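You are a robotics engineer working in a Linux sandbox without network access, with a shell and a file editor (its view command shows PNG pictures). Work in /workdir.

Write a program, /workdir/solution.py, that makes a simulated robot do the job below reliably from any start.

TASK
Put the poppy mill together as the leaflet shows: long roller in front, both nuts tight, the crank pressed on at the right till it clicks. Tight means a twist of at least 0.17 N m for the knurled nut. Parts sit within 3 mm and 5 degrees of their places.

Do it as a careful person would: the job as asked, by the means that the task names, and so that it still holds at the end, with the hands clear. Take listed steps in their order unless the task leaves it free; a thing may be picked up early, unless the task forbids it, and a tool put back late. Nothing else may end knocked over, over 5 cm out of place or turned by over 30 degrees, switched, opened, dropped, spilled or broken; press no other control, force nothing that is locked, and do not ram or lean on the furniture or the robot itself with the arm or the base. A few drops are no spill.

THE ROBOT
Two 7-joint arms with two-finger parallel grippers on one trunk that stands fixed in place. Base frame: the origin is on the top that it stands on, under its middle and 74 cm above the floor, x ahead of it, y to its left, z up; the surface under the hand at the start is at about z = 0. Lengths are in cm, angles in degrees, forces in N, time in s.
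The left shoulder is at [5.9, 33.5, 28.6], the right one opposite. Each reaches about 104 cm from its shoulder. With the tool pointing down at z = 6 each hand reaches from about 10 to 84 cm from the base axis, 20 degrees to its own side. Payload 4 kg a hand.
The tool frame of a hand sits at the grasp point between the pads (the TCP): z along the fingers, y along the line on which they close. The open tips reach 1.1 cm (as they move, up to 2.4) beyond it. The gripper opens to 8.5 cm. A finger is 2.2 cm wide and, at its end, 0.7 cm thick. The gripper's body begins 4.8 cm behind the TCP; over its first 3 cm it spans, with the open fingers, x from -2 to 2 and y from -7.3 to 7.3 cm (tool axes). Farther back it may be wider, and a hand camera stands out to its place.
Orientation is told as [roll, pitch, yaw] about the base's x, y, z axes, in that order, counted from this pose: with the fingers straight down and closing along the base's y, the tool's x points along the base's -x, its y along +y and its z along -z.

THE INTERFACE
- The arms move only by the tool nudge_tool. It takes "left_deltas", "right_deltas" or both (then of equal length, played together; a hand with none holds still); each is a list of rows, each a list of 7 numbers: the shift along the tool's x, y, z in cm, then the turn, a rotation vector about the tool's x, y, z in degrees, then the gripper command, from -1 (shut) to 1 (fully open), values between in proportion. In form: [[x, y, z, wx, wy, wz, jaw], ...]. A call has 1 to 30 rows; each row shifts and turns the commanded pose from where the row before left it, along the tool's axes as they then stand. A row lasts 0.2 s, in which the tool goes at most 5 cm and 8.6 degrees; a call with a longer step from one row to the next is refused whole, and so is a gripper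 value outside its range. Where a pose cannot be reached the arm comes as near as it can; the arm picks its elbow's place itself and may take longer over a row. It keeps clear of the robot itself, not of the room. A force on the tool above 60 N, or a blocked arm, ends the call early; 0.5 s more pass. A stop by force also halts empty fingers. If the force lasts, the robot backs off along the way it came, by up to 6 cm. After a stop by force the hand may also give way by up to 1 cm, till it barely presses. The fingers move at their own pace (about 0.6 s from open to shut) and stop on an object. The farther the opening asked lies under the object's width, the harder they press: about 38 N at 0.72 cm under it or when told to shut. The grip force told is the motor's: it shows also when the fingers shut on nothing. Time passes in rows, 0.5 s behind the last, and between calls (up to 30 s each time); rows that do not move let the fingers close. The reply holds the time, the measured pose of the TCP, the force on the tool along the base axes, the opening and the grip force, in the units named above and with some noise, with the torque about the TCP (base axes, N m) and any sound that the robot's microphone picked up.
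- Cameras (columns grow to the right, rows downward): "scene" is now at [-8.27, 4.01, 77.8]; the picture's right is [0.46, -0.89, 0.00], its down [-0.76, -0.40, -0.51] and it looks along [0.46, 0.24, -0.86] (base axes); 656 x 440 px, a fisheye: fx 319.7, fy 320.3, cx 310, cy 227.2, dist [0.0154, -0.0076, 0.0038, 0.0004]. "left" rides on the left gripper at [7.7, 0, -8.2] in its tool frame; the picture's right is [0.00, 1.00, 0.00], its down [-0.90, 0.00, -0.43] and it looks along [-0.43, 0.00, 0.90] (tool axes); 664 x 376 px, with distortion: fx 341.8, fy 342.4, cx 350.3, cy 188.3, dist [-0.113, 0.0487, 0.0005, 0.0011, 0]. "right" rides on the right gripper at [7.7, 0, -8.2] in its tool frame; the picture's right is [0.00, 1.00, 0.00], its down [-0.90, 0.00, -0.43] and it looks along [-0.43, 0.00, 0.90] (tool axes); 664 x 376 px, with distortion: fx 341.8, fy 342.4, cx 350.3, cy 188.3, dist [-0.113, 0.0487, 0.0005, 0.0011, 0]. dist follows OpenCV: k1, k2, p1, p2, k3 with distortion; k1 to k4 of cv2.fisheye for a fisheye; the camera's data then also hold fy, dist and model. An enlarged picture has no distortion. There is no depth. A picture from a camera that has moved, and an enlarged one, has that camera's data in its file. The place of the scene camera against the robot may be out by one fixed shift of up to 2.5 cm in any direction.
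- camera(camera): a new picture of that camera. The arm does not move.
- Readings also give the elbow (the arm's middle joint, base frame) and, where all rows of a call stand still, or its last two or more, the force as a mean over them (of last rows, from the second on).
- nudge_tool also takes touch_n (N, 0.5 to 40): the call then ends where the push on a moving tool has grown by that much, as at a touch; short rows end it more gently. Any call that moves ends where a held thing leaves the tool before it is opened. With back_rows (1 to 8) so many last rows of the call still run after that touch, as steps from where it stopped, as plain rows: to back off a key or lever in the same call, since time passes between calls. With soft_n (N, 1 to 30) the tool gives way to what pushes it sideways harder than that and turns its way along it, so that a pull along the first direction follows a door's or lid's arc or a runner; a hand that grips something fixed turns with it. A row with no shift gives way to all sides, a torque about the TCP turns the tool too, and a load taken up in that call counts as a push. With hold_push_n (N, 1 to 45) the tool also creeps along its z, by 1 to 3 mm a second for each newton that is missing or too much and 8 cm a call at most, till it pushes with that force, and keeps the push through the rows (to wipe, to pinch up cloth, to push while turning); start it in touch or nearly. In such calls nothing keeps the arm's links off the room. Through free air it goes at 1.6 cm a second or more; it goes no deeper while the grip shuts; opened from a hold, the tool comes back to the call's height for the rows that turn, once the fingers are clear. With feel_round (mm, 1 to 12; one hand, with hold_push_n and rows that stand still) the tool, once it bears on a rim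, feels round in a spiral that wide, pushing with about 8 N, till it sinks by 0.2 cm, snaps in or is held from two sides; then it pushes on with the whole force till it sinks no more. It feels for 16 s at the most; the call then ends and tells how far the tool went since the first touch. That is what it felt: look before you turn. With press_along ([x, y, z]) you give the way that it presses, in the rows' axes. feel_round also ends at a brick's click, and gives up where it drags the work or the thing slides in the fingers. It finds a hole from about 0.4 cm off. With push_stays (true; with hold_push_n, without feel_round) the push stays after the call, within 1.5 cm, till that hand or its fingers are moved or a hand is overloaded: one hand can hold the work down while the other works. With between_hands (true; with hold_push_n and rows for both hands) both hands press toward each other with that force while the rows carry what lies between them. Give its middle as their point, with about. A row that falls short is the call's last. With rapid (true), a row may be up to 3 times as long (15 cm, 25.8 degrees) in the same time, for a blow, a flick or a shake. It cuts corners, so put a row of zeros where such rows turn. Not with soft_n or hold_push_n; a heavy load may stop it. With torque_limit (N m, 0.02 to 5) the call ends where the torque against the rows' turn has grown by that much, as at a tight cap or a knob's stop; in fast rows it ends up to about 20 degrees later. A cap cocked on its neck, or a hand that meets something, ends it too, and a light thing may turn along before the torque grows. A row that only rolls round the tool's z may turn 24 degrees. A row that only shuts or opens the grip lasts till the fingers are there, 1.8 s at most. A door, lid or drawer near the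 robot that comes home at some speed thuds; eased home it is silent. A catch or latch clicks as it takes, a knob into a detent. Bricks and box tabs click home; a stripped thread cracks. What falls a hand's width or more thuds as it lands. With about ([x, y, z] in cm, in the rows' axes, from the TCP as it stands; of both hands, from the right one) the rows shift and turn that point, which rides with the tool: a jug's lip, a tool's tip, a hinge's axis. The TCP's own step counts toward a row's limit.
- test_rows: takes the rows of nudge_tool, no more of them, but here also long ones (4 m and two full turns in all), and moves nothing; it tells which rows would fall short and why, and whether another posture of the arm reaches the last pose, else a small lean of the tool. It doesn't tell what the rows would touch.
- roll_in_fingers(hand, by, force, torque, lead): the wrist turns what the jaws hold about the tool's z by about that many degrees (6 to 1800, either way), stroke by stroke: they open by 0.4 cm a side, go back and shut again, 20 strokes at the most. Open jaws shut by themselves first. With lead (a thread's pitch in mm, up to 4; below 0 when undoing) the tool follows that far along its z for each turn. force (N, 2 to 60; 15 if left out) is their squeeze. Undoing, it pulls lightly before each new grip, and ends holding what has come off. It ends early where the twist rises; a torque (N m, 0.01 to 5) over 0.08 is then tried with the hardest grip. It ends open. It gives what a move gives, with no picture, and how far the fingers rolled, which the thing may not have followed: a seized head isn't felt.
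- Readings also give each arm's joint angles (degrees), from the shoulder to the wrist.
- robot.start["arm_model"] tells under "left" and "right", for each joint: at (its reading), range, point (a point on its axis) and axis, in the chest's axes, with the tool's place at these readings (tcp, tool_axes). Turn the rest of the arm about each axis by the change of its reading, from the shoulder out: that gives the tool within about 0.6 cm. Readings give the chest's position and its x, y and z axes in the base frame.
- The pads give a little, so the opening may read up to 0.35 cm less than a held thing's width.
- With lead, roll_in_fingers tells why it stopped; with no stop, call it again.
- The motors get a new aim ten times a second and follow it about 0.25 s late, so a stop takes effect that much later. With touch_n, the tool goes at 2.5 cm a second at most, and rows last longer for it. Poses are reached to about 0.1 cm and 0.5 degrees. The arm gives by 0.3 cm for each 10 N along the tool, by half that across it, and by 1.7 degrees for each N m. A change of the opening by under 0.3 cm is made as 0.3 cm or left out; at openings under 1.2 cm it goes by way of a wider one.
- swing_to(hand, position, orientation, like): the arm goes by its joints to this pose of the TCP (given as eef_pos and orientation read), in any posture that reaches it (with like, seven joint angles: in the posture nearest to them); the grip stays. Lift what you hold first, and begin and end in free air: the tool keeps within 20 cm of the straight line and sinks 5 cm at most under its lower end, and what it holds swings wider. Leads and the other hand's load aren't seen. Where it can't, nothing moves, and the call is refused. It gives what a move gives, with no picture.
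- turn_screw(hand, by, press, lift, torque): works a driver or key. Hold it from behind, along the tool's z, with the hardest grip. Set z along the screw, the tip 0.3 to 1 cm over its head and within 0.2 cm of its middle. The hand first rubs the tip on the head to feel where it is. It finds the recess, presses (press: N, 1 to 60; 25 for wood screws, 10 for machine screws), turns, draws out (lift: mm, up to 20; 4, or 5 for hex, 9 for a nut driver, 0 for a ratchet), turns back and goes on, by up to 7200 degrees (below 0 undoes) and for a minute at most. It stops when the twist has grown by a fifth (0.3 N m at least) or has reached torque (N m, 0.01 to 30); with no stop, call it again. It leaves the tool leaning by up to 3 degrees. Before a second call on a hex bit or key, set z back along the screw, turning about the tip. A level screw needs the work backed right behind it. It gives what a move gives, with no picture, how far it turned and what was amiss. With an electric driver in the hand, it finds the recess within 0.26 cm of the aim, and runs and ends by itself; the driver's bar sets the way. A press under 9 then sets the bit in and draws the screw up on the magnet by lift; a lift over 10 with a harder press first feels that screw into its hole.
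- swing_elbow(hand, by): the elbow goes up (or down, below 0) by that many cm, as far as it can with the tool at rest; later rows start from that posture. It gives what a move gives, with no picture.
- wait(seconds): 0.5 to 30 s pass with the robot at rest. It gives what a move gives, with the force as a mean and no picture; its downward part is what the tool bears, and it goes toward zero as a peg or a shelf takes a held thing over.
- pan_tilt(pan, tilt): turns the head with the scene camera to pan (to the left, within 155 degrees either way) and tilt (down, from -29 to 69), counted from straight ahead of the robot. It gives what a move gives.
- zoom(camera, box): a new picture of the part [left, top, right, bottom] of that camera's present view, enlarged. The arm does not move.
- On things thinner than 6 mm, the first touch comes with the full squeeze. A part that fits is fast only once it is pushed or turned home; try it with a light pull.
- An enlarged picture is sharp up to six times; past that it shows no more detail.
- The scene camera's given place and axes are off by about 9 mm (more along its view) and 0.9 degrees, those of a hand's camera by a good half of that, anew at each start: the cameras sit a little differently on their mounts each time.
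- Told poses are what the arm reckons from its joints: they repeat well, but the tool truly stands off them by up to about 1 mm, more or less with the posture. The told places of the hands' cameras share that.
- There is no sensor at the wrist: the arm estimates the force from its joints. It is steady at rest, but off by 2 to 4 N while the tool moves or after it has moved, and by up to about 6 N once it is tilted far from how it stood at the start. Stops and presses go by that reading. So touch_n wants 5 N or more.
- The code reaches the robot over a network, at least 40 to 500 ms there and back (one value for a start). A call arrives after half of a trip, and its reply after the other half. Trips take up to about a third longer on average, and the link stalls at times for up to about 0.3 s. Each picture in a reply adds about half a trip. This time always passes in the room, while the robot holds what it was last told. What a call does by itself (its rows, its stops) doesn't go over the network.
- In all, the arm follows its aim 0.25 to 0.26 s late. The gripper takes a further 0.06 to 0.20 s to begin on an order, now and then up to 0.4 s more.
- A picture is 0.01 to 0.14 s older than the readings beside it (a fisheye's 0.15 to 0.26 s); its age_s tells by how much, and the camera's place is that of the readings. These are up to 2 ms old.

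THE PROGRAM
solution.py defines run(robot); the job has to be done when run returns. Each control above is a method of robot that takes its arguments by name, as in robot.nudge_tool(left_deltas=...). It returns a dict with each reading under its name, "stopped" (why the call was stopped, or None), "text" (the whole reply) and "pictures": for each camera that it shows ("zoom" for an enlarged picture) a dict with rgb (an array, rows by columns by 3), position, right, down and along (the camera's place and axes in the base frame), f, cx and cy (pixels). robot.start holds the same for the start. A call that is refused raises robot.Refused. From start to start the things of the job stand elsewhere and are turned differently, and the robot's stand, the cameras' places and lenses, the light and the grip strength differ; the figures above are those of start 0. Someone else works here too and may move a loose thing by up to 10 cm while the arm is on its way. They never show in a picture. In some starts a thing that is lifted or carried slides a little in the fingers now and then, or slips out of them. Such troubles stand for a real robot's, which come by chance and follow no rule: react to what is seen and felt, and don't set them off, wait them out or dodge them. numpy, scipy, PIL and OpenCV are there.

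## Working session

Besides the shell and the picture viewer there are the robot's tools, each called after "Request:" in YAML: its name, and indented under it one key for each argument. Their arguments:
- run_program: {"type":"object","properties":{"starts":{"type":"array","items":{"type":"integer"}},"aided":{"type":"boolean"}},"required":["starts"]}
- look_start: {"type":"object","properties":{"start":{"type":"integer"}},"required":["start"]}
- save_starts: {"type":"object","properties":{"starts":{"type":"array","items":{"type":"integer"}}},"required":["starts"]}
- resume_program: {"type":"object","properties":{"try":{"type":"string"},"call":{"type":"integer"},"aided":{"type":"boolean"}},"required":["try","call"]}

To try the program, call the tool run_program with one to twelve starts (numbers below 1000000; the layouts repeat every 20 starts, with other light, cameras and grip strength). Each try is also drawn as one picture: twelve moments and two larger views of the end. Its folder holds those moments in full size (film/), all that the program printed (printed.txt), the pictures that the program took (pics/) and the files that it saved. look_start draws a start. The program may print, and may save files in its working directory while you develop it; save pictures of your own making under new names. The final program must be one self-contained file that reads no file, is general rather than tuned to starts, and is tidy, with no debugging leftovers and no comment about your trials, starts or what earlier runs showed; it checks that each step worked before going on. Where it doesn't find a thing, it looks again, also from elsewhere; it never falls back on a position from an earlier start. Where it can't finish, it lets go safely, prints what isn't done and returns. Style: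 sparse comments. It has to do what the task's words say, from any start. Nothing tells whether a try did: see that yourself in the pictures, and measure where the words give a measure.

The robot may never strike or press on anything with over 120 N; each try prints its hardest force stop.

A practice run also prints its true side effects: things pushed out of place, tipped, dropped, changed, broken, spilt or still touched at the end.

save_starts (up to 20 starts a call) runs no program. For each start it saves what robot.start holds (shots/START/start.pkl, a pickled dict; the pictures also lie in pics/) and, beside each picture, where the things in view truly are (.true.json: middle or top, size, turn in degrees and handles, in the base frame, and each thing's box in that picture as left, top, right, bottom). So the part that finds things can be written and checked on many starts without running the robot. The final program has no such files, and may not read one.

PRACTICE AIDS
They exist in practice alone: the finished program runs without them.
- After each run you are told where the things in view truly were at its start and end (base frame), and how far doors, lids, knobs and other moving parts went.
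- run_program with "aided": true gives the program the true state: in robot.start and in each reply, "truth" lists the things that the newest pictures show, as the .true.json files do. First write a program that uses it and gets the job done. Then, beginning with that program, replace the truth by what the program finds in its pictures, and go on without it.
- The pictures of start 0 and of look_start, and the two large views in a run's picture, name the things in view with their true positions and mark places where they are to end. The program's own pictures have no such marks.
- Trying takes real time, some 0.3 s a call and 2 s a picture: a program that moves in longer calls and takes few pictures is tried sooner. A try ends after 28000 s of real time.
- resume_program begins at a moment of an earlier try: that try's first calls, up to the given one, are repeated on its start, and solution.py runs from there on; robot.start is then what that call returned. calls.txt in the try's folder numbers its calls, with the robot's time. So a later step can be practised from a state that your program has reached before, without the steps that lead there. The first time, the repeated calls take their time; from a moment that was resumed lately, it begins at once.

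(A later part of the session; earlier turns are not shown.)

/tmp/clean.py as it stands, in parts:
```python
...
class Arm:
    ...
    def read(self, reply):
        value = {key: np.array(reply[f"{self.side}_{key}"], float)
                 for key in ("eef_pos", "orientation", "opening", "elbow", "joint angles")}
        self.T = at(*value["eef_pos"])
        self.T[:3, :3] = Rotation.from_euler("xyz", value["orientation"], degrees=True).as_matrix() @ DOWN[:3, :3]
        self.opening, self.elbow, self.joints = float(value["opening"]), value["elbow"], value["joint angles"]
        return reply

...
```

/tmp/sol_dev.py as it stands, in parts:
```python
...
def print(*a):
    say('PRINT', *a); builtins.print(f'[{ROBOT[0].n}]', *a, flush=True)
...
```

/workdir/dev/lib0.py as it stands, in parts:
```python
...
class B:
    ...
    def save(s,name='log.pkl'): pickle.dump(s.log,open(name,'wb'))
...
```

```bash
cd /workdir; cat src/*.py > /tmp/clean.py; cat > dev/tidy.py <<'EOF'
import ast, re, collections
src = open('/tmp/clean.py').read(); tree = ast.parse(src)
words = collections.Counter(re.findall(r'[A-Za-z_]\w*', src))
defs = []
for n in ast.walk(tree):
    if isinstance(n, (ast.FunctionDef, ast.ClassDef)): defs.append(n.name)
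    if isinstance(n, ast.Attribute) and isinstance(n.ctx, ast.Store): defs.append(n.attr)
for n in tree.body:
    if isinstance(n, ast.Assign):
        for t in n.targets:
            defs += [m.id for m in ast.walk(t) if isinstance(m, ast.Name)]
    if isinstance(n, (ast.Import, ast.ImportFrom)): defs += [a.asname or a.name for a in n.names]
print('once', sorted({d for d in defs if words[d] == 1}))
loads = collections.Counter(n.attr for n in ast.walk(tree) if isinstance(n, ast.Attribute) and isinstance(n.ctx, ast.Load))
print('attrs never read', {n.attr for n in ast.walk(tree) if isinstance(n, ast.Attribute) and isinstance(n.ctx, ast.Store) and not loads[n.attr]})
for f in ast.walk(tree):
    if isinstance(f, ast.FunctionDef):
        st = {n.id for n in ast.walk(f) if isinstance(n, ast.Name) and isinstance(n.ctx, ast.Store)} | {a.arg for a in f.args.args}
        ld = {n.id for n in ast.walk(f) if isinstance(n, ast.Name) and isinstance(n.ctx, ast.Load)}
        un = st - ld - {'_', 'self'}
        if un: print('unused local', f.name, un)
import builtins
top = set(defs) | set(dir(builtins))
for f in ast.walk(tree):
    if isinstance(f, ast.Name) and isinstance(f.ctx, ast.Load) and f.id not in top:
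        top.add(f.id) if any(isinstance(n, (ast.Name)) and n.id == f.id and isinstance(n.ctx, ast.Store) or isinstance(n, ast.arg) and n.arg == f.id for n in ast.walk(tree)) else print('undefined', f.id)
L = src.split('\n'); print(len(L), 'lines; longest', sorted((len(l), i + 1) for i, l in enumerate(L))[-12:])
print([l for l in L if '#' in l and '----' not in l])
EOF
python3 dev/tidy.py; grep -n "open(\|pickle\|truth\|imwrite" /tmp/clean.py
```

```text
once ['run']
attrs never read set()
undefined error
undefined trouble
1969 lines; longest [(126, 1837), (127, 589), (127, 1290), (128, 1478), (129, 313), (129, 314), (129, 341), (131, 1479), (133, 1549), (135, 869), (136, 1840), (141, 754)]
["# The body's frame lies on the table under its middle: x to its back, y to its left.", "# Brightness, redness and blueness against the table's, as logarithms: least and most.", '    # moving about', '    # finding things', "            # Its play and the hopper's would add up, so it is centred on the body once its lip is in."]
```

```bash
cd /workdir; cat src/*.py > solution.py; cp solution.py /tmp/clean_045.py; rm -rf /tmp/src_bak_045; cp -r src /tmp/src_bak_045
```

```text
(no output)
```

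Request:
run_program:
  starts: [600,601,602,603,604,605,606]

```text
start 600: the program ran to its end; ended at 888 s after 339 calls; force stops 0; side effects: none; picture: runs/046_start600/film.png
truly, at the start (base frame, cm): meal scuttle middle [21.8, 5.5, 2.5], turned -119.0 degrees; long roller middle [22.6, -11.0, 2.8], turned 31.0 degrees; short roller middle [15.7, -13.5, 2.8], turned 31.0 degrees; axle keeper middle [39.7, 40.9, 1.6], turned 65.0 degrees; axle keeper middle [30.0, 18.5, 1.6], turned 6.0 degrees; seed hopper middle [60.6, 8.2, 4.3], turned 101.0 degrees; hopper cover middle [35.5, -21.4, 1.8], turned -171.0 degrees; knurled nut middle [41.7, 20.8, 0.8], turned -78.0 degrees; knurled nut middle [43.4, 27.5, 0.8], turned 173.0 degrees; mill crank middle [24.9, -29.5, 1.1], turned -75.0 degrees; leaflet middle [65.9, -32.7, 13.3], turned -87.0 degrees; roller rest middle [18.9, -11.6, 1.6], turned -59.0 degrees
truly, at the end (base frame, cm): meal scuttle middle [38.3, 0.1, 3.7], turned -90.0 degrees; long roller middle [37.9, -1.3, 9.6], turned 180.0 degrees; short roller middle [41.6, 0.0, 9.6], turned 0.0 degrees; axle keeper middle [39.8, -5.7, 11.8], turned -90.0 degrees; axle keeper middle [39.7, 5.6, 11.8], turned -90.0 degrees; seed hopper middle [39.8, 0.1, 15.9], turned 90.0 degrees; hopper cover middle [39.7, 0.0, 21.2], turned -90.0 degrees; knurled nut middle [39.8, 5.7, 14.2], turned -91.0 degrees; knurled nut middle [39.8, -5.7, 14.2], turned 137.0 degrees; mill crank middle [37.9, -10.2, 6.3], turned 1.0 degrees
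right keeper: the fingers didn't close on the keeper 2
The poppy mill is put together.

start 601: the program ran to its end; ended at 991 s after 362 calls; force stops 0; side effects: none; picture: runs/046_start601/film.png
truly, at the start (base frame, cm): meal scuttle middle [19.9, 7.7, 2.5], turned -93.0 degrees; long roller middle [23.6, -25.0, 2.8], turned -34.0 degrees; short roller middle [18.4, -19.8, 2.8], turned -34.0 degrees; axle keeper middle [19.2, -3.9, 1.6], turned -144.0 degrees; axle keeper middle [35.3, 17.9, 1.6], turned 17.0 degrees; seed hopper middle [47.7, 14.7, 4.3], turned -142.0 degrees; hopper cover middle [39.6, -23.4, 1.8], turned 20.0 degrees; knurled nut middle [29.5, 25.3, 0.8], turned 92.0 degrees; knurled nut middle [46.3, 29.4, 0.8], turned -122.0 degrees; mill crank middle [16.7, -41.9, 1.1], turned -123.0 degrees; leaflet middle [65.4, -31.0, 13.3], turned -90.0 degrees; roller rest middle [21.4, -21.8, 1.6], turned -124.0 degrees
truly, at the end (base frame, cm): meal scuttle middle [38.3, -5.0, 3.7], turned -90.0 degrees; long roller middle [37.9, -6.3, 9.6], turned 180.0 degrees; short roller middle [41.6, -5.1, 9.6], turned 0.0 degrees; axle keeper middle [39.8, -10.7, 11.8], turned -90.0 degrees; axle keeper middle [39.8, 0.7, 11.8], turned 90.0 degrees; seed hopper middle [39.9, -5.0, 15.9], turned -90.0 degrees; hopper cover middle [39.9, -5.1, 21.2], turned 90.0 degrees; knurled nut middle [39.8, 0.7, 14.2], turned 62.0 degrees; knurled nut middle [39.8, -10.7, 14.2], turned -168.0 degrees; mill crank middle [37.9, -15.2, 6.3], turned 180.0 degrees
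The poppy mill is put together.

start 602: the program ran to its end; ended at 1008 s after 334 calls; force stops 0; side effects: none; picture: runs/046_start602/film.png
truly, at the start (base frame, cm): meal scuttle middle [52.5, 17.2, 2.5], turned -13.0 degrees; long roller middle [42.2, -23.6, 2.8], turned -14.0 degrees; short roller middle [35.5, -20.5, 2.8], turned -14.0 degrees; axle keeper middle [27.4, 4.1, 1.6], turned -153.0 degrees; axle keeper middle [39.6, 18.1, 1.6], turned -115.0 degrees; seed hopper middle [57.7, -0.2, 4.3], turned -59.0 degrees; hopper cover middle [42.3, -39.2, 1.8], turned 88.0 degrees; knurled nut middle [35.5, 5.7, 0.8], turned -95.0 degrees; knurled nut middle [32.3, 21.5, 0.8], turned -176.0 degrees; mill crank middle [21.6, -28.1, 2.9], turned -164.0 degrees; roller rest middle [39.1, -21.4, 1.6], turned -104.0 degrees; leaflet middle [64.2, -41.6, 13.3], turned -93.0 degrees
truly, at the end (base frame, cm): meal scuttle middle [38.3, -5.1, 3.7], turned -90.0 degrees; long roller middle [38.0, -6.3, 9.6], turned 0.0 degrees; short roller middle [41.6, -5.0, 9.6], turned 0.0 degrees; axle keeper middle [39.8, 0.7, 11.8], turned -90.0 degrees; axle keeper middle [39.8, -10.7, 11.8], turned -90.0 degrees; seed hopper middle [39.8, -5.0, 15.9], turned -90.0 degrees; hopper cover middle [39.8, -5.1, 21.2], turned 90.0 degrees; knurled nut middle [39.8, -10.7, 14.2], turned 144.0 degrees; knurled nut middle [39.8, 0.7, 14.2], turned 168.0 degrees; mill crank middle [36.1, -15.2, 6.9], turned -180.0 degrees
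The poppy mill is put together.

start 603: the program ran to its end; ended at 1255 s after 503 calls; force stops 0; side effects: none; picture: runs/046_start603/film.png
truly, at the start (base frame, cm): meal scuttle middle [18.9, -5.6, 2.5], turned -53.0 degrees; long roller middle [34.8, -23.6, 2.8], turned 8.0 degrees; short roller middle [27.5, -23.2, 2.8], turned 8.0 degrees; axle keeper middle [12.1, 6.9, 1.6], turned 78.0 degrees; axle keeper middle [34.2, 18.4, 1.6], turned 27.0 degrees; seed hopper middle [61.2, 0.8, 4.3], turned 79.0 degrees; hopper cover middle [48.0, -30.3, 1.8], turned 100.0 degrees; knurled nut middle [47.7, 13.4, 0.8], turned -140.0 degrees; knurled nut middle [32.7, 29.0, 0.8], turned 40.0 degrees; mill crank middle [36.0, -43.5, 2.9], turned -164.0 degrees; leaflet middle [66.6, -32.1, 13.3], turned -91.0 degrees; roller rest middle [31.1, -22.7, 1.6], turned -82.0 degrees
truly, at the end (base frame, cm): meal scuttle middle [38.3, -5.0, 3.7], turned -90.0 degrees; long roller middle [38.0, -6.3, 9.6], turned -180.0 degrees; short roller middle [41.7, -5.0, 9.6], turned -180.0 degrees; axle keeper middle [39.8, -10.7, 11.8], turned 90.0 degrees; axle keeper middle [39.8, 0.8, 11.8], turned 90.0 degrees; seed hopper middle [39.8, -5.0, 15.9], turned 91.0 degrees; hopper cover middle [39.8, -5.0, 21.2], turned 91.0 degrees; knurled nut middle [39.8, 0.7, 14.2], turned -155.0 degrees; knurled nut middle [39.8, -10.7, 14.2], turned 7.0 degrees; mill crank middle [38.0, -15.2, 6.3], turned 180.0 degrees
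scuttle: the scuttle sits 0.4 cm and 4 degrees off its place
scuttle: the scuttle has slid in the fingers and has to be taken anew
scuttle: the scuttle sits 0.3 cm and 3 degrees off its place
hopper: the fingers didn't close on the hopper
cover: the cover doesn't go home
The poppy mill is put together.

start 604: the program ran to its end; ended at 944 s after 350 calls; force stops 0; side effects: none; picture: runs/046_start604/film.png
truly, at the start (base frame, cm): meal scuttle middle [27.1, 11.8, 2.5], turned 172.0 degrees; long roller middle [44.2, -33.3, 2.8], turned -8.0 degrees; short roller middle [37.3, -30.9, 2.8], turned -8.0 degrees; axle keeper middle [49.0, 14.9, 1.6], turned -113.0 degrees; axle keeper middle [10.3, 9.4, 1.6], turned 53.0 degrees; seed hopper middle [58.0, -2.4, 4.3], turned -161.0 degrees; hopper cover middle [18.0, -8.0, 1.8], turned 154.0 degrees; knurled nut middle [42.4, 8.5, 0.8], turned -64.0 degrees; knurled nut middle [29.9, 30.9, 0.8], turned -33.0 degrees; mill crank middle [20.6, -33.3, 2.9], turned 154.0 degrees; roller rest middle [40.9, -31.4, 1.6], turned -98.0 degrees; leaflet middle [64.8, -33.2, 13.3], turned -91.0 degrees
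truly, at the end (base frame, cm): meal scuttle middle [38.3, -10.0, 3.7], turned -90.0 degrees; long roller middle [37.9, -11.3, 9.6], turned 0.0 degrees; short roller middle [41.7, -10.0, 9.6], turned 180.0 degrees; axle keeper middle [39.7, -4.2, 11.8], turned -90.0 degrees; axle keeper middle [39.8, -15.6, 11.8], turned -90.0 degrees; seed hopper middle [39.7, -9.9, 15.9], turned -90.0 degrees; hopper cover middle [39.8, -10.0, 21.2], turned 90.0 degrees; knurled nut middle [39.8, -4.3, 14.2], turned -69.0 degrees; knurled nut middle [39.8, -15.7, 14.2], turned -77.0 degrees; mill crank middle [38.0, -20.2, 6.3], turned 0.0 degrees
crank: the crank doesn't go home
The poppy mill is put together.

start 605: the program ran to its end; ended at 985 s after 365 calls; force stops 0; side effects: none; picture: runs/046_start605/film.png
truly, at the start (base frame, cm): meal scuttle middle [17.1, 17.6, 2.5], turned -153.0 degrees; long roller middle [17.1, -21.4, 2.8], turned -24.0 degrees; short roller middle [11.1, -17.2, 2.8], turned -24.0 degrees; axle keeper middle [17.2, 4.8, 1.6], turned -118.0 degrees; axle keeper middle [45.9, 31.7, 1.6], turned -124.0 degrees; seed hopper middle [51.8, 0.3, 4.3], turned -151.0 degrees; hopper cover middle [36.4, -27.4, 1.8], turned 109.0 degrees; knurled nut middle [32.4, 21.0, 0.8], turned 55.0 degrees; knurled nut middle [37.7, 20.4, 0.8], turned -114.0 degrees; mill crank middle [22.8, -36.5, 1.1], turned 0.0 degrees; roller rest middle [14.5, -18.7, 1.6], turned -114.0 degrees; leaflet middle [60.7, -35.0, 13.3], turned -90.0 degrees
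truly, at the end (base frame, cm): meal scuttle middle [33.3, -4.9, 3.7], turned -90.0 degrees; long roller middle [32.9, -6.3, 9.6], turned 0.0 degrees; short roller middle [36.7, -5.0, 9.6], turned -180.0 degrees; axle keeper middle [34.8, 0.6, 11.8], turned -89.0 degrees; axle keeper middle [34.9, -10.8, 11.8], turned -90.0 degrees; seed hopper middle [34.8, -5.0, 15.9], turned -90.0 degrees; hopper cover middle [34.8, -5.0, 21.2], turned 89.0 degrees; knurled nut middle [34.8, -10.7, 14.2], turned 28.0 degrees; knurled nut middle [34.8, 0.7, 14.2], turned -148.0 degrees; mill crank middle [32.8, -15.2, 6.3], turned 180.0 degrees
left keeper: the fingers didn't close on the keeper 2
The poppy mill is put together.

start 606: the program ran to its end; ended at 1066 s after 396 calls; force stops 0; side effects: none; picture: runs/046_start606/film.png
truly, at the start (base frame, cm): meal scuttle middle [22.7, -9.9, 2.5], turned 119.0 degrees; long roller middle [31.7, -33.6, 2.8], turned 23.0 degrees; short roller middle [24.5, -35.2, 2.8], turned 23.0 degrees; axle keeper middle [48.3, -6.2, 1.6], turned 174.0 degrees; axle keeper middle [22.2, 3.1, 1.6], turned -74.0 degrees; seed hopper middle [53.8, 13.0, 4.3], turned 164.0 degrees; hopper cover middle [46.7, -26.9, 1.8], turned -112.0 degrees; knurled nut middle [42.7, 11.9, 0.8], turned -104.0 degrees; knurled nut middle [39.3, 20.3, 0.8], turned -93.0 degrees; mill crank middle [44.7, -42.1, 1.1], turned 142.0 degrees; leaflet middle [67.4, -38.8, 13.3], turned -90.0 degrees; roller rest middle [27.9, -33.7, 1.6], turned -67.0 degrees
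truly, at the end (base frame, cm): meal scuttle middle [38.3, -10.0, 3.7], turned -90.0 degrees; long roller middle [37.9, -11.3, 9.6], turned 180.0 degrees; short roller middle [41.6, -10.0, 9.6], turned -180.0 degrees; axle keeper middle [39.8, -4.3, 11.8], turned 90.0 degrees; axle keeper middle [39.7, -15.7, 11.8], turned -90.0 degrees; seed hopper middle [39.8, -10.0, 15.9], turned 90.0 degrees; hopper cover middle [39.9, -9.8, 21.2], turned -90.0 degrees; knurled nut middle [39.8, -4.3, 14.2], turned -121.0 degrees; knurled nut middle [39.8, -15.7, 14.2], turned -124.0 degrees; mill crank middle [37.9, -20.2, 6.3], turned 179.0 degrees
cover: the cover sits 0.3 cm and 4 degrees off its place
The poppy mill is put together.
```

```bash
cd /workdir; ls runs/046_start602 runs/046_start602/film; python3 -c "
from PIL import Image
im=Image.open('runs/046_start602/film.png'); print(im.size)
a=im.crop((230,640,470,880)).resize((960,960),Image.LANCZOS); a.save('/tmp/c602.png')"; cat start0/pics/000_scene.json | head -50; ls shots | head -30
```

```text
runs/046_start602:
calls.txt
film
film.png
pics
printed.txt
solution.py

runs/046_start602/film:
00_0s.png
01_25s.png
02_52s.png
03_102s.png
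04_136s.png
05_175s.png
06_219s.png
07_272s.png
08_341s.png
09_593s.png
10_814s.png
11_1008s.png
(1280, 1000)
{"position": [-8.27, 4.01, 77.8], "right": [0.461, -0.8874, 0.0], "down": [-0.7616, -0.3957, -0.5132], "along": [0.4554, 0.2366, -0.8583], "f": 319.7, "cx": 310.0, "cy": 227.2, "fy": 320.3, "dist": [0.0154, -0.0076, 0.0038, 0.0004], "model": "fisheye", "age_s": 0.19}0
1
10
11
12
13
14
15
16
17
18
19
2
20
21
3
31
4
5
51
6
7
8
9
```

View /tmp/c602.png

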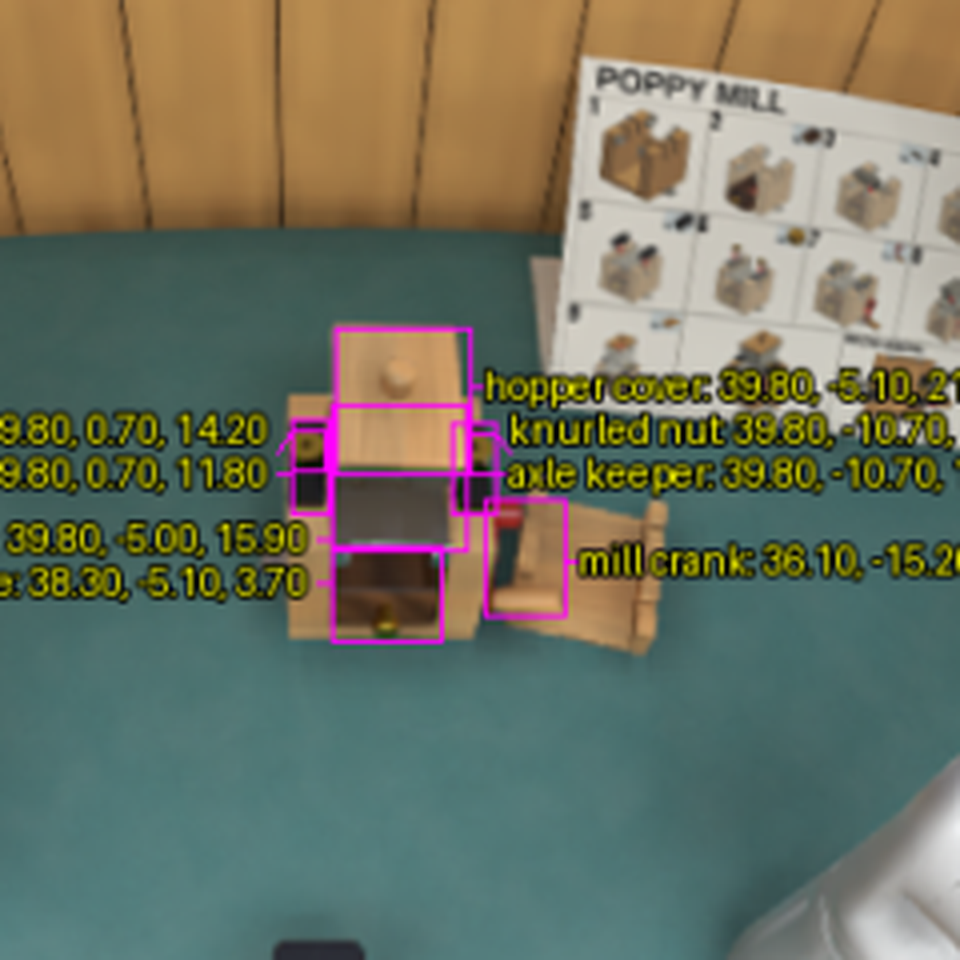

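Request:
run_program:
  starts: [607,608,609,610,611,612,613]

```text
start 607: the program ran to its end; ended at 1063 s after 382 calls; force stops 0; side effects: none; picture: runs/047_start607/film.png
truly, at the start (base frame, cm): meal scuttle middle [26.3, 7.1, 2.5], turned 172.0 degrees; long roller middle [31.0, -30.8, 2.8], turned 1.0 degrees; short roller middle [23.8, -29.5, 2.8], turned 1.0 degrees; axle keeper middle [46.7, 34.3, 1.6], turned 106.0 degrees; axle keeper middle [21.6, 25.9, 1.6], turned -35.0 degrees; seed hopper middle [47.4, 12.9, 4.3], turned -109.0 degrees; hopper cover middle [21.0, -13.3, 1.8], turned 11.0 degrees; knurled nut middle [36.7, 16.7, 0.8], turned -105.0 degrees; knurled nut middle [50.6, 23.7, 0.8], turned -57.0 degrees; mill crank middle [31.0, -52.3, 1.1], turned -19.0 degrees; roller rest middle [27.5, -29.5, 1.6], turned -89.0 degrees; leaflet middle [61.5, -35.4, 13.3], turned -84.0 degrees
truly, at the end (base frame, cm): meal scuttle middle [38.3, -9.9, 3.7], turned -90.0 degrees; long roller middle [37.9, -11.3, 9.6], turned -180.0 degrees; short roller middle [41.6, -10.0, 9.6], turned 0.0 degrees; axle keeper middle [39.8, -15.7, 11.8], turned 90.0 degrees; axle keeper middle [39.8, -4.3, 11.8], turned -90.0 degrees; seed hopper middle [39.7, -10.0, 15.9], turned -89.0 degrees; hopper cover middle [39.6, -9.9, 21.2], turned 91.0 degrees; knurled nut middle [39.8, -4.3, 14.2], turned -123.0 degrees; knurled nut middle [39.8, -15.7, 14.2], turned -109.0 degrees; mill crank middle [37.9, -20.2, 6.3], turned 176.0 degrees
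left keeper: the keeper 1 slipped out of the fingers
left keeper: the fingers didn't close on the keeper 1
The poppy mill is put together.

start 608: the program ran to its end; ended at 1070 s after 425 calls; force stops 0; side effects: none; picture: runs/047_start608/film.png
truly, at the start (base frame, cm): meal scuttle middle [26.8, 25.4, 2.5], turned -121.0 degrees; long roller middle [27.0, -24.6, 2.8], turned 37.0 degrees; short roller middle [20.4, -27.8, 2.8], turned 37.0 degrees; axle keeper middle [50.0, 2.1, 1.6], turned 85.0 degrees; axle keeper middle [40.1, 19.0, 1.6], turned 77.0 degrees; seed hopper middle [21.9, -3.4, 4.3], turned 86.0 degrees; hopper cover middle [39.9, -33.1, 1.8], turned 8.0 degrees; knurled nut middle [34.8, 7.1, 0.8], turned 76.0 degrees; knurled nut middle [47.4, 16.3, 0.8], turned 171.0 degrees; mill crank middle [20.5, -44.9, 1.1], turned 98.0 degrees; roller rest middle [23.3, -25.6, 1.6], turned -53.0 degrees
truly, at the end (base frame, cm): meal scuttle middle [38.3, -9.9, 3.7], turned -90.0 degrees; long roller middle [37.9, -11.3, 9.6], turned -180.0 degrees; short roller middle [41.6, -10.0, 9.6], turned 0.0 degrees; axle keeper middle [39.8, -4.2, 11.8], turned 90.0 degrees; axle keeper middle [39.8, -15.6, 11.8], turned 90.0 degrees; seed hopper middle [39.8, -10.0, 15.9], turned 90.0 degrees; hopper cover middle [39.9, -10.0, 21.2], turned 90.0 degrees; knurled nut middle [39.8, -4.3, 14.2], turned 70.0 degrees; knurled nut middle [39.8, -15.7, 14.2], turned 144.0 degrees; mill crank middle [38.0, -20.2, 6.3], turned 0.0 degrees
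scuttle: the fingers didn't close on the scuttle
hopper: the hopper slipped out of the fingers
The poppy mill is put together.

start 609: the program ran to its end; ended at 1074 s after 376 calls; force stops 0; side effects: none; picture: runs/047_start609/film.png
truly, at the start (base frame, cm): meal scuttle middle [21.5, -7.3, 2.5], turned -10.0 degrees; long roller middle [26.3, -33.2, 2.8], turned -31.0 degrees; short roller middle [20.8, -28.3, 2.8], turned -31.0 degrees; axle keeper middle [43.2, 7.3, 1.6], turned 86.0 degrees; axle keeper middle [8.0, -5.8, 1.6], turned 162.0 degrees; seed hopper middle [24.0, 17.8, 4.3], turned 179.0 degrees; hopper cover middle [44.8, -38.6, 1.8], turned 142.0 degrees; knurled nut middle [45.0, 13.3, 0.8], turned -122.0 degrees; knurled nut middle [34.8, 23.2, 0.8], turned -85.0 degrees; mill crank middle [30.9, -47.5, 2.9], turned 179.0 degrees; leaflet middle [65.9, -42.9, 13.3], turned -86.0 degrees; roller rest middle [24.0, -30.2, 1.6], turned -121.0 degrees
truly, at the end (base frame, cm): meal scuttle middle [38.3, -9.9, 3.7], turned -90.0 degrees; long roller middle [38.0, -11.3, 9.6], turned 0.0 degrees; short roller middle [41.7, -9.9, 9.6], turned -180.0 degrees; axle keeper middle [39.7, -4.2, 11.8], turned 90.0 degrees; axle keeper middle [39.8, -15.6, 11.8], turned -90.0 degrees; seed hopper middle [39.8, -10.0, 15.9], turned 90.0 degrees; hopper cover middle [39.8, -9.9, 21.2], turned -90.0 degrees; knurled nut middle [39.8, -4.3, 14.2], turned -137.0 degrees; knurled nut middle [39.8, -15.7, 14.2], turned -122.0 degrees; mill crank middle [38.0, -20.2, 6.3], turned 125.0 degrees
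long roller: the long roller slipped out of the fingers
hopper: the fingers met something on their way to the hopper
The poppy mill is put together.

start 610: the program ran to its end; ended at 878 s after 296 calls; force stops 0; side effects: none; picture: runs/047_start610/film.png
truly, at the start (base frame, cm): meal scuttle middle [24.0, -2.1, 2.5], turned -98.0 degrees; long roller middle [22.1, -25.6, 2.8], turned -11.0 degrees; short roller middle [15.3, -22.9, 2.8], turned -11.0 degrees; axle keeper middle [25.2, 13.1, 1.6], turned -35.0 degrees; axle keeper middle [33.7, 18.8, 1.6], turned 160.0 degrees; seed hopper middle [56.2, 8.7, 4.3], turned -110.0 degrees; hopper cover middle [37.6, -28.4, 1.8], turned 169.0 degrees; knurled nut middle [39.5, 10.2, 0.8], turned 119.0 degrees; knurled nut middle [27.7, 24.1, 0.8], turned -65.0 degrees; mill crank middle [37.7, -48.0, 2.9], turned -153.0 degrees; leaflet middle [64.3, -43.5, 13.3], turned -85.0 degrees; roller rest middle [18.9, -23.6, 1.6], turned -101.0 degrees
truly, at the end (base frame, cm): meal scuttle middle [38.3, -10.1, 3.7], turned -90.0 degrees; long roller middle [38.0, -11.3, 9.6], turned 0.0 degrees; short roller middle [41.6, -10.0, 9.6], turned 0.0 degrees; axle keeper middle [39.7, -4.2, 11.8], turned -90.0 degrees; axle keeper middle [39.9, -15.7, 11.8], turned 90.0 degrees; seed hopper middle [39.8, -10.0, 15.9], turned -90.0 degrees; hopper cover middle [39.8, -10.0, 21.2], turned -90.0 degrees; knurled nut middle [39.8, -4.3, 14.2], turned 107.0 degrees; mill crank middle [38.0, -20.2, 6.3], turned 126.0 degrees
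The poppy mill is put together.

start 611: the program ran to its end; ended at 1188 s after 480 calls; force stops 0; side effects: none; picture: runs/047_start611/film.png
truly, at the start (base frame, cm): meal scuttle middle [50.3, -12.3, 2.5], turned 149.0 degrees; long roller middle [68.8, -14.8, 2.8], turned 108.0 degrees; short roller middle [69.7, -22.0, 2.8], turned 108.0 degrees; axle keeper middle [27.5, -16.0, 1.6], turned 59.0 degrees; axle keeper middle [39.9, 0.5, 1.6], turned 47.0 degrees; seed hopper middle [28.0, 12.1, 4.3], turned -169.0 degrees; hopper cover middle [75.7, 7.9, 1.8], turned -139.0 degrees; knurled nut middle [26.1, -5.1, 0.8], turned 123.0 degrees; knurled nut middle [21.4, -8.8, 0.8], turned 85.0 degrees; mill crank middle [79.9, -9.7, 2.9], turned -83.0 degrees
truly, at the end (base frame, cm): meal scuttle middle [54.9, 3.3, 3.7], turned 0.0 degrees; long roller middle [56.3, 2.9, 9.6], turned -90.0 degrees; short roller middle [55.1, 6.6, 9.6], turned 90.0 degrees; axle keeper middle [60.6, 4.7, 11.8], turned 180.0 degrees; axle keeper middle [49.3, 4.8, 11.8], turned 0.0 degrees; seed hopper middle [55.0, 4.7, 15.9], turned 180.0 degrees; hopper cover middle [55.1, 4.8, 21.2], turned -180.0 degrees; knurled nut middle [49.3, 4.8, 14.2], turned 157.0 degrees; knurled nut middle [60.7, 4.8, 14.2], turned 129.0 degrees; mill crank middle [65.2, 2.9, 6.3], turned -91.0 degrees
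scuttle: the scuttle slipped out of the fingers
scuttle: the scuttle slipped out of the fingers
scuttle: the right arm was held up: stopped in row 3 (right hand): the held thing left the tool; the commanded pose is now the measured one
scuttle: the scuttle slipped out of the fingers
The poppy mill is put together.

start 612: the program ran to its end; ended at 1076 s after 468 calls; force stops 0; side effects: none; picture: runs/047_start612/film.png
truly, at the start (base frame, cm): meal scuttle middle [16.8, -5.8, 2.5], turned -61.0 degrees; long roller middle [44.9, -32.0, 2.8], turned -3.0 degrees; short roller middle [37.8, -30.2, 2.8], turned -3.0 degrees; axle keeper middle [39.8, 7.5, 1.6], turned -9.0 degrees; axle keeper middle [24.8, 16.6, 1.6], turned -34.0 degrees; seed hopper middle [50.3, 14.9, 4.3], turned -20.0 degrees; hopper cover middle [55.3, -8.0, 1.8], turned -3.0 degrees; knurled nut middle [34.0, 18.0, 0.8], turned -90.0 degrees; knurled nut middle [23.0, 24.5, 0.8], turned 13.0 degrees; mill crank middle [36.5, -47.7, 1.1], turned -53.0 degrees; leaflet middle [62.3, -40.6, 13.3], turned -83.0 degrees; roller rest middle [41.4, -30.4, 1.6], turned -93.0 degrees
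truly, at the end (base frame, cm): meal scuttle middle [38.3, -10.1, 3.7], turned -90.0 degrees; long roller middle [37.9, -11.3, 9.6], turned -180.0 degrees; short roller middle [41.6, -10.0, 9.6], turned -180.0 degrees; axle keeper middle [39.9, -4.3, 11.8], turned -90.0 degrees; axle keeper middle [39.8, -15.7, 11.8], turned -90.0 degrees; seed hopper middle [39.9, -10.0, 15.9], turned -90.0 degrees; hopper cover middle [40.0, -9.9, 21.2], turned 90.0 degrees; knurled nut middle [39.8, -4.3, 14.2], turned -117.0 degrees; knurled nut middle [39.8, -15.7, 14.2], turned -28.0 degrees; mill crank middle [37.9, -20.2, 6.3], turned 179.0 degrees
scuttle: the scuttle slipped out of the fingers
hopper: the hopper slipped out of the fingers
hopper: the hopper doesn't go home
The poppy mill is put together.

start 613: the program ran to its end; ended at 1049 s after 362 calls; force stops 0; side effects: none; picture: runs/047_start613/film.png
truly, at the start (base frame, cm): meal scuttle middle [29.6, 24.3, 2.5], turned -171.0 degrees; long roller middle [21.4, -8.7, 2.8], turned 26.0 degrees; short roller middle [14.3, -10.7, 2.8], turned 26.0 degrees; axle keeper middle [22.2, 6.2, 1.6], turned 92.0 degrees; axle keeper middle [19.3, 12.7, 1.6], turned 30.0 degrees; seed hopper middle [37.4, 44.4, 4.3], turned 110.0 degrees; hopper cover middle [37.5, -28.2, 1.8], turned -178.0 degrees; knurled nut middle [44.4, 24.5, 0.8], turned 35.0 degrees; knurled nut middle [38.8, 24.2, 0.8], turned -146.0 degrees; mill crank middle [19.5, -32.7, 1.1], turned -46.0 degrees; roller rest middle [17.6, -9.0, 1.6], turned -64.0 degrees
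truly, at the end (base frame, cm): meal scuttle middle [38.3, -0.1, 3.7], turned -90.0 degrees; long roller middle [37.9, -1.3, 9.6], turned 0.0 degrees; short roller middle [41.6, 0.0, 9.6], turned 0.0 degrees; axle keeper middle [39.7, 5.7, 11.8], turned 90.0 degrees; axle keeper middle [39.8, -5.6, 11.8], turned -90.0 degrees; seed hopper middle [39.9, 0.0, 15.9], turned 90.0 degrees; hopper cover middle [39.8, 0.0, 21.2], turned -90.0 degrees; knurled nut middle [39.8, -5.7, 14.2], turned -9.0 degrees; knurled nut middle [39.8, 5.7, 14.2], turned -176.0 degrees; mill crank middle [38.2, -10.2, 6.3], turned 0.0 degrees
crank: the crank isn't where it was
The poppy mill is put together.
```

```bash
cd /workdir; head -c 600 runs/047_start611/calls.txt; grep -n -i "left the tool\|thud\|heard" runs/047_start611/calls.txt | cut -c1-220 | head -20; sed -n '/STEP scuttle/,/STEP long/p' runs/045_start531/say.txt | cut -c1-200 | head -70
```

```text
1 0.1 s test_rows
2 2.2 s nudge_tool
3 2.4 s test_rows
4 4.9 s nudge_tool
5 8.5 s swing_to
6 10.1 s pan_tilt
7 10.3 s camera
8 10.6 s zoom
9 10.9 s zoom
10 11.2 s zoom
11 11.6 s zoom
12 11.9 s zoom
13 12.2 s zoom
14 16.5 s test_rows
15 18.5 s nudge_tool
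16 18.7 s test_rows
17 19.8 s nudge_tool
18 21.1 s nudge_tool
19 22.6 s nudge_tool
20 22.9 s zoom
21 23.9 s test_rows
22 26.3 s nudge_tool
23 26.5 s zoom
24 26.9 s test_rows
25 29.7 s nudge_tool
26 29.9 s zoom
27 30.3 s test_rows
28 33.5 s nudge_tool
29 33.7 s zoom
30 34.3 s test_rows
31 35.9 s nudge_tool
32 37.2 s nudge_tool
33 38.5 s nudge_to[51 70s] ==== STEP scuttle
[51 70s] choose scuttle right w 0.45 open 2.6500000000000004 pick [52.69 -8.34  6.47] tilt 0 roll 59 play 39 put [54.98 -1.36  7.66] tilt 0 roll 213 play 49 0.4s
[53 72s]   travel right True [52.69 -8.34 14.47] err [ 0.04  0.11 -0.05 -0.3  -0.2   0.2 ] elbow off 2 [25, 38, -4] 0.0s
[54 72s]   match inspect scuttle [0.57 0.99]
[54 72s]   inspect scuttle [  49.63  -13.22   -0.02   -0.47    0.89 -120.81] moved [0.14 0.84]
[57 77s]   feel short -0.02 err [ 0.05  0.03  0.02 -0.07  0.17 -0.02] F [-1.0, 0.7, 1.5]
[58 78s]   jaws 0.0 0.49 F [-0.8, 0.8, 2.1]
[61 81s]    > nudge_tool stopped in row 5 (right hand): the held thing left the tool; the commanded pose is now the measured one None
[61 81s] PRINT scuttle: the scuttle slipped out of the fingers
[62 82s]   jaws 0.0 0.0 F [-0.7, -0.3, 1.1]
[63 84s] FIND AGAIN
[65 86s]   travel right True [ 43.42 -26.4   41.05] err [ 0.01 -0.07  0.09 -0.2   0.2  -0.1 ] elbow off 1 [10, 9, 0] 0.0s
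[72 86s]   find scene scuttle 0.92 [ 56.94 -11.28   3.79 -61.95  79.63 -79.63]
[74 93s]   travel right True [55.82 -8.7  20.9 ] err [-0.16 -0.21  0.    0.4  -0.2   0.2 ] elbow off 2 [22, 38, -6] 0.0s
[77 97s]   travel right True [62.61 -7.72 20.9 ] err [ 0.08 -0.07 -0.02 -0.   -0.1  -0.  ] elbow off 3 [31, 48, 17] 0.0s
[80 102s]   travel right True [ 61.79 -14.53  20.9 ] err [ 0.06 -0.11  0.09  0.3  -0.1   0.  ] elbow off 9 [37, 46, 41] 0.0s
[81 102s]   looks 3 at [ 59.58 -10.82   3.79]
[81 102s]   cand scuttle True [378.46   0.78   0.93] [ 56.81 -11.29   3.79 -61.76  79.88 -79.88] 8.3s
[81 102s]   cand scuttle True [309.14   0.71   0.93] [ 56.81 -11.28   3.79  75.58  58.4   58.41] 8.3s
[81 102s]   cand scuttle True [247.93   0.67   0.92] [ 61.55 -12.56   3.79  61.59 -80.1  -80.1 ] 8.3s
[81 102s] choose scuttle NONE {} 0.1s
[81 102s] MAKE WAY scuttle
[81 102s] choose scuttle NONE {} 0.0s
[81 102s] choose scuttle NONE {} 0.3s
[81 102s] choose scuttle NONE {} 0.2s
[81 102s] choose scuttle right w 4.9 open 7.1000000000000005 pick [ 59.18 -11.9    8.3 ] tilt 0 roll 126 play 48 put [ 43.45 -24.96   8.29] tilt 0 roll 132 play 26 0.3s
[81 102s] choose scuttle right w 4.9 open 7.1000000000000005 pick [ 59.18 -11.9    8.3 ] tilt 0 roll 126 play 48 put [ 43.04 -23.45   8.29] tilt 0 roll 224 play 26 0.9s
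[83 123s]   travel right True [ 59.18 -11.9   16.3 ] err [-0.03  0.06  0.05 -0.1  -0.2  -0.18] elbow off 2 [27, 42, 10] 0.0s
[84 123s]   match inspect scuttle [0.79 1.  ]
[84 123s]   inspect scuttle [ 56.77 -11.28   3.77 -61.91  79.8  -79.72] moved [0.04 0.19]
[87 128s]   feel short 0.07 err [-0.03  0.04 -0.07 -0.07 -0.29  0.1 ] F [-0.2, 0.1, 1.2]
[88 129s]   jaws 0.0 4.99 F [-0.5, 0.0, 1.4]
[89 131s] PRINT LAY scuttle [ 44. -21.] [2]
[91 134s]   travel right True [ 43.04 -23.45  11.29] err [ 0.06 -0.01  0.05  0.    0.2  -0.2 ] elbow off 9 [42, 29, 39] 0.1s
[92 134s]   match measure scuttle [0.87 0.86]
[92 134s]   sight hold [0.02 0.07 0.7 ] [-0.94 -0.05 -0.07]
[94 138s]   feel short 0.29 err [ 0.02  0.06 -0.29  0.06  0.05  0.13] F [0.4, -0.2, 2.5]
[95 139s]   jaws 6.99 6.99 F [0.5, -0.5, 1.8]
[97 141s]   match inspect scuttle [0.83 1.  ]
[97 141s]   inspect scuttle [  44.2   -21.4     3.85  -30.   -110.46  110.45] moved [0.06 0.25]
[97 141s] choose scuttle NONE {} 0.1s
[97 141s] MAKE WAY scuttle
[97 141s] choose scuttle NONE {} 0.0s
[97 141s] choose scuttle right w 0.45 open 2.6500000000000004 pick [ 46.09 -29.64   4.9 ] tilt 60 roll 175 play 26 put [ 47.52 -20.77   6.19] tilt 30 roll 316 play 24 0.3s
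[97 141s] choose scuttle right w 0.45 open 2.6500000000000004 pick [ 46.09 -29.64   4.9 ] tilt 60 roll 175 play 26 put [ 40.48 -27.23   6.19] tilt 30 roll 28 play 8 0.9s
[101 155s]   travel right True [ 42.59 -35.63   8.89] err [ 0.11 -0.01  0.11 -0.68  0.08  0.01] elbow off 13 [-26, 54, 31] 0.1s
[102 155s]   match inspect scuttle [0.71 0.96]
[102 155s]   inspect scuttle [  44.27  -21.36    3.85  -29.58 -111.42  110.05] moved [0.08 0.82]
[105 160s]   feel short 0.11 err [-0.02 -0.1  -0.11 -0.08 -0.16  0.08] F [-3.2, 1.1, 0.8]
[106 161s]   jaws 0.0 0.49 F [-2.9, 1.1, 0.7]
[107 162s] PRINT LAY scuttle [ 45. -23.] [0]
[112 172s]   travel right True [ 40.48 -27.23   9.19] err [-0.   -0.02  0.02 -0.25  0.   -0.09] elbow off 1 [-8, 37, 4] 0.1s
[113 172s]   match measure scuttle [0.77 0.66]
[113 172s]   sight hold [ 0.03 -0.06 -0.01] [-0.14 -1.33  0.01]
[115 176s]   feel short 0.34 err [ 0.16  0.05 -0.31 -0.1  -0.03  0.1 ] F [-0.5, 1.0, 3.0]
[116 177s]   jaws 2.49 2.49 F [0.0, 1.0, 2.8]
[118 179s]   match inspect scuttle [0.8  0.95]
[118 179s]   inspect scuttle [ 44.95 -23.47   0.08  -0.7    0.17  30.07] moved [0.1  0.74]
[118 179s] choose scuttle right w 0.45 open 2.6500000000000004 pick [ 39.96 -26.28   6.58] tilt 1 roll 253 play 19 put [54.98 -1.36  7.66] tilt 0 roll 213 play 49 0.1s
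[120 185s]   travel right True [ 39.95 -26.18  14.58] err [-0.01 -0.12 -0.05  0.05  0.07 -0.12] elbow off 15 [59, 29, 65] 0.1s
[121 185s]   match inspect scuttle [0.86 0.99]
[121 185s]   inspect scuttle [ 44.95 -23.44  -0.01  -0.86   0.09  30.15] moved [0.09 0.19]
[124 189s]   feel short 0.07 err [-0.04  0.06 -0.07  0.   -0.1  -0.05] F [-0.7, -1.2, 1.8]
[125 190s]   jaws 0.0 0.49 F [-0.5, -1.3, 1.9]
[128 194s]   travel right True [ 55.   -15.98   8.46] err [ 0.02 -0.02 -0.09  0.4   0.3   0.28] elbow off 11 [41, 46, 37] 0.0s
[129 194s]   match measure scuttle [0.77 0.7 ]
[129 194s]   sight hold [0.12 0.06 0.14] [ 0.11 -0.67 -0.16]
[129 194s]   match <lambda> body [0.94 0.03]
[129 194s]   anchor [-0.    0.03 -0.   -0.   -0.   -0.02]
[132 202s]   feel short -0.1 err [-0.01 -0.1   0.15 -0.2   0.53 -0.  ] F [-1.1, -2.1, -0.4]
```

View /workdir/runs/047_start611/film.png

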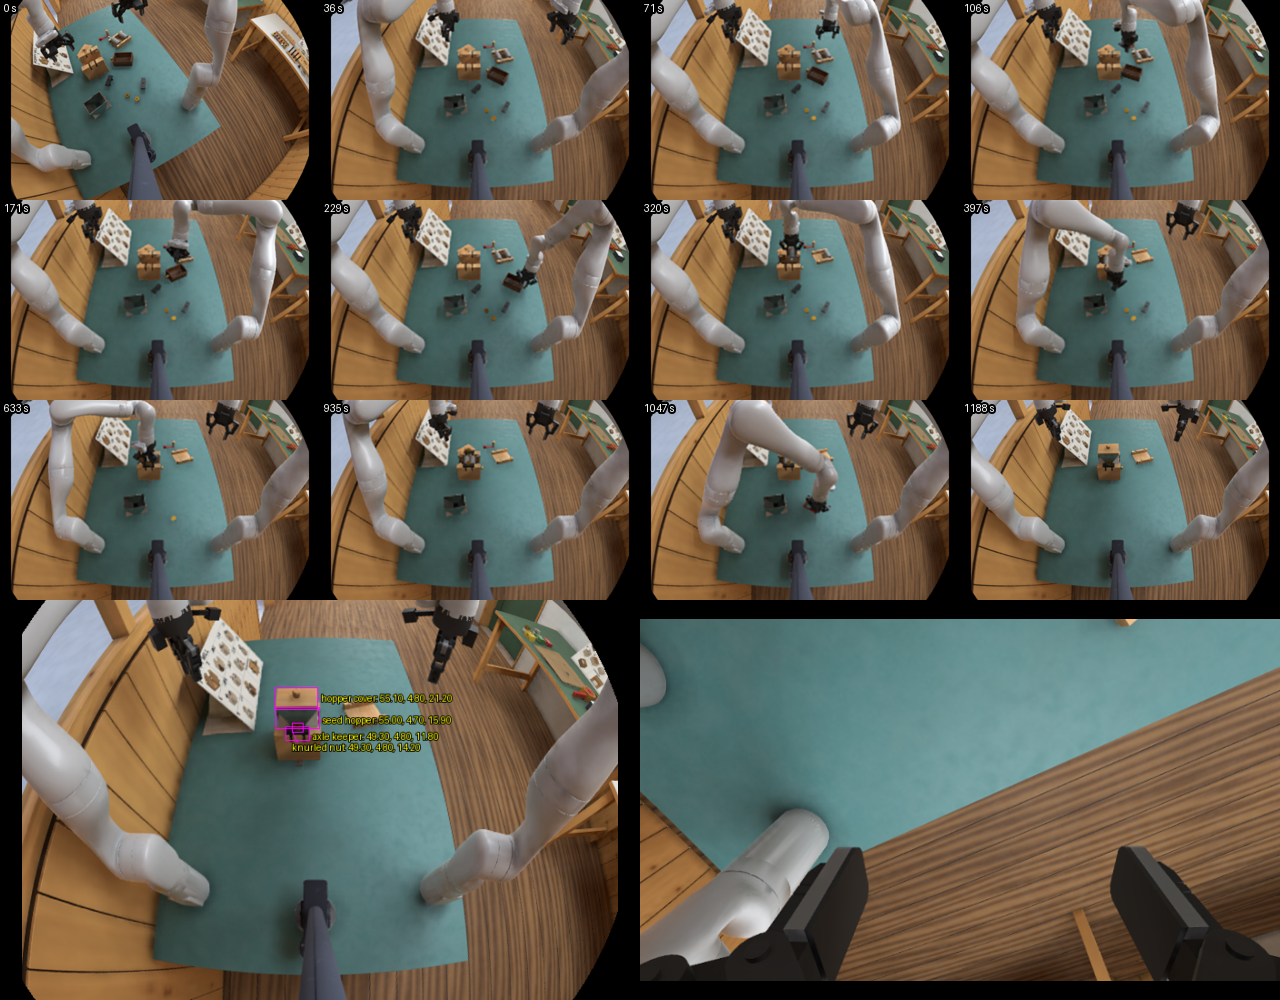

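```bash
cd /workdir; n=0; for d in runs/03[2-9]_* runs/04[0-7]_*; do [ -f $d/printed.txt ] && n=$((n+1)); done; echo runs $n; cat runs/03[2-9]_*/printed.txt runs/04[0-7]_*/printed.txt | sed 's/^\[[0-9]*\] //' | grep ":" | sed 's/^[a-z ]*: //; s/[0-9.]* cm and [0-9]* degrees/X/; s/keeper [12]/keeper/; s/nut [12]/nut/' | cut -c1-80 | sort | uniq -c | sort -rn | head -40; grep -l "scuttle slipped" runs/0[234]*/printed.txt | xargs grep -c "scuttle slipped"
```

```text
runs 88
     23 the left arm finds no clear way
     15 neither hand can get hold of the short roller
     14 the hopper slipped out of the fingers
      9 the scuttle slipped out of the fingers
      9 the keeper has slid in the fingers and has to be taken anew
      8 the fingers didn't close on the keeper
      7 the short roller slipped out of the fingers
      7 the nut slipped out of the fingers
      7 the keeper slipped out of the fingers
      6 the scuttle sits X off its place
      5 the fingers didn't close on the nut
      4 the nut isn't where it was
      4 the hopper isn't where it was
      4 the crank slipped out of the fingers
      4 the cover slipped out of the fingers
      3 the scuttle doesn't go home
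      3 the hopper doesn't go home
      3 the fingers didn't close on the scuttle
      3 the crank doesn't go home
      3 the cover doesn't go home
      2 the short roller has slid in the fingers and has to be taken anew
      2 the scuttle has slid in the fingers and has to be taken anew
      2 the long roller slipped out of the fingers
      2 the keeper isn't where it was
      2 the fingers didn't close on the cover
      2 the crank sits X off its place
      2 the crank isn't where it was
      2 the cover sits X off its place
      1 the short roller isn't where it was
      1 the short roller doesn't go home
      1 the right arm was held up: stopped in row 3 (right hand): the held thing left th
      1 the right arm was held up: stopped in row 1 (right hand): the held thing left th
      1 the nut sits askew in the fingers
      1 the nut isn't to be seen where it was put
      1 the long roller doesn't go home
      1 the left arm was held up: stopped in row 1 (left hand): the held thing left the 
      1 the keeper doesn't sit in the fingers as it was taken
      1 the keeper doesn't go home
      1 the fingers met something on their way to the scuttle
      1 the fingers met something on their way to the hopper
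runs/020_start4/printed.txt:1
runs/028_start210/printed.txt:1
runs/032_start216/printed.txt:1
runs/039_start409/printed.txt:1
runs/043_start508/printed.txt:2
runs/045_start531/printed.txt:1
runs/047_start611/printed.txt:3
runs/047_start612/printed.txt:1
```

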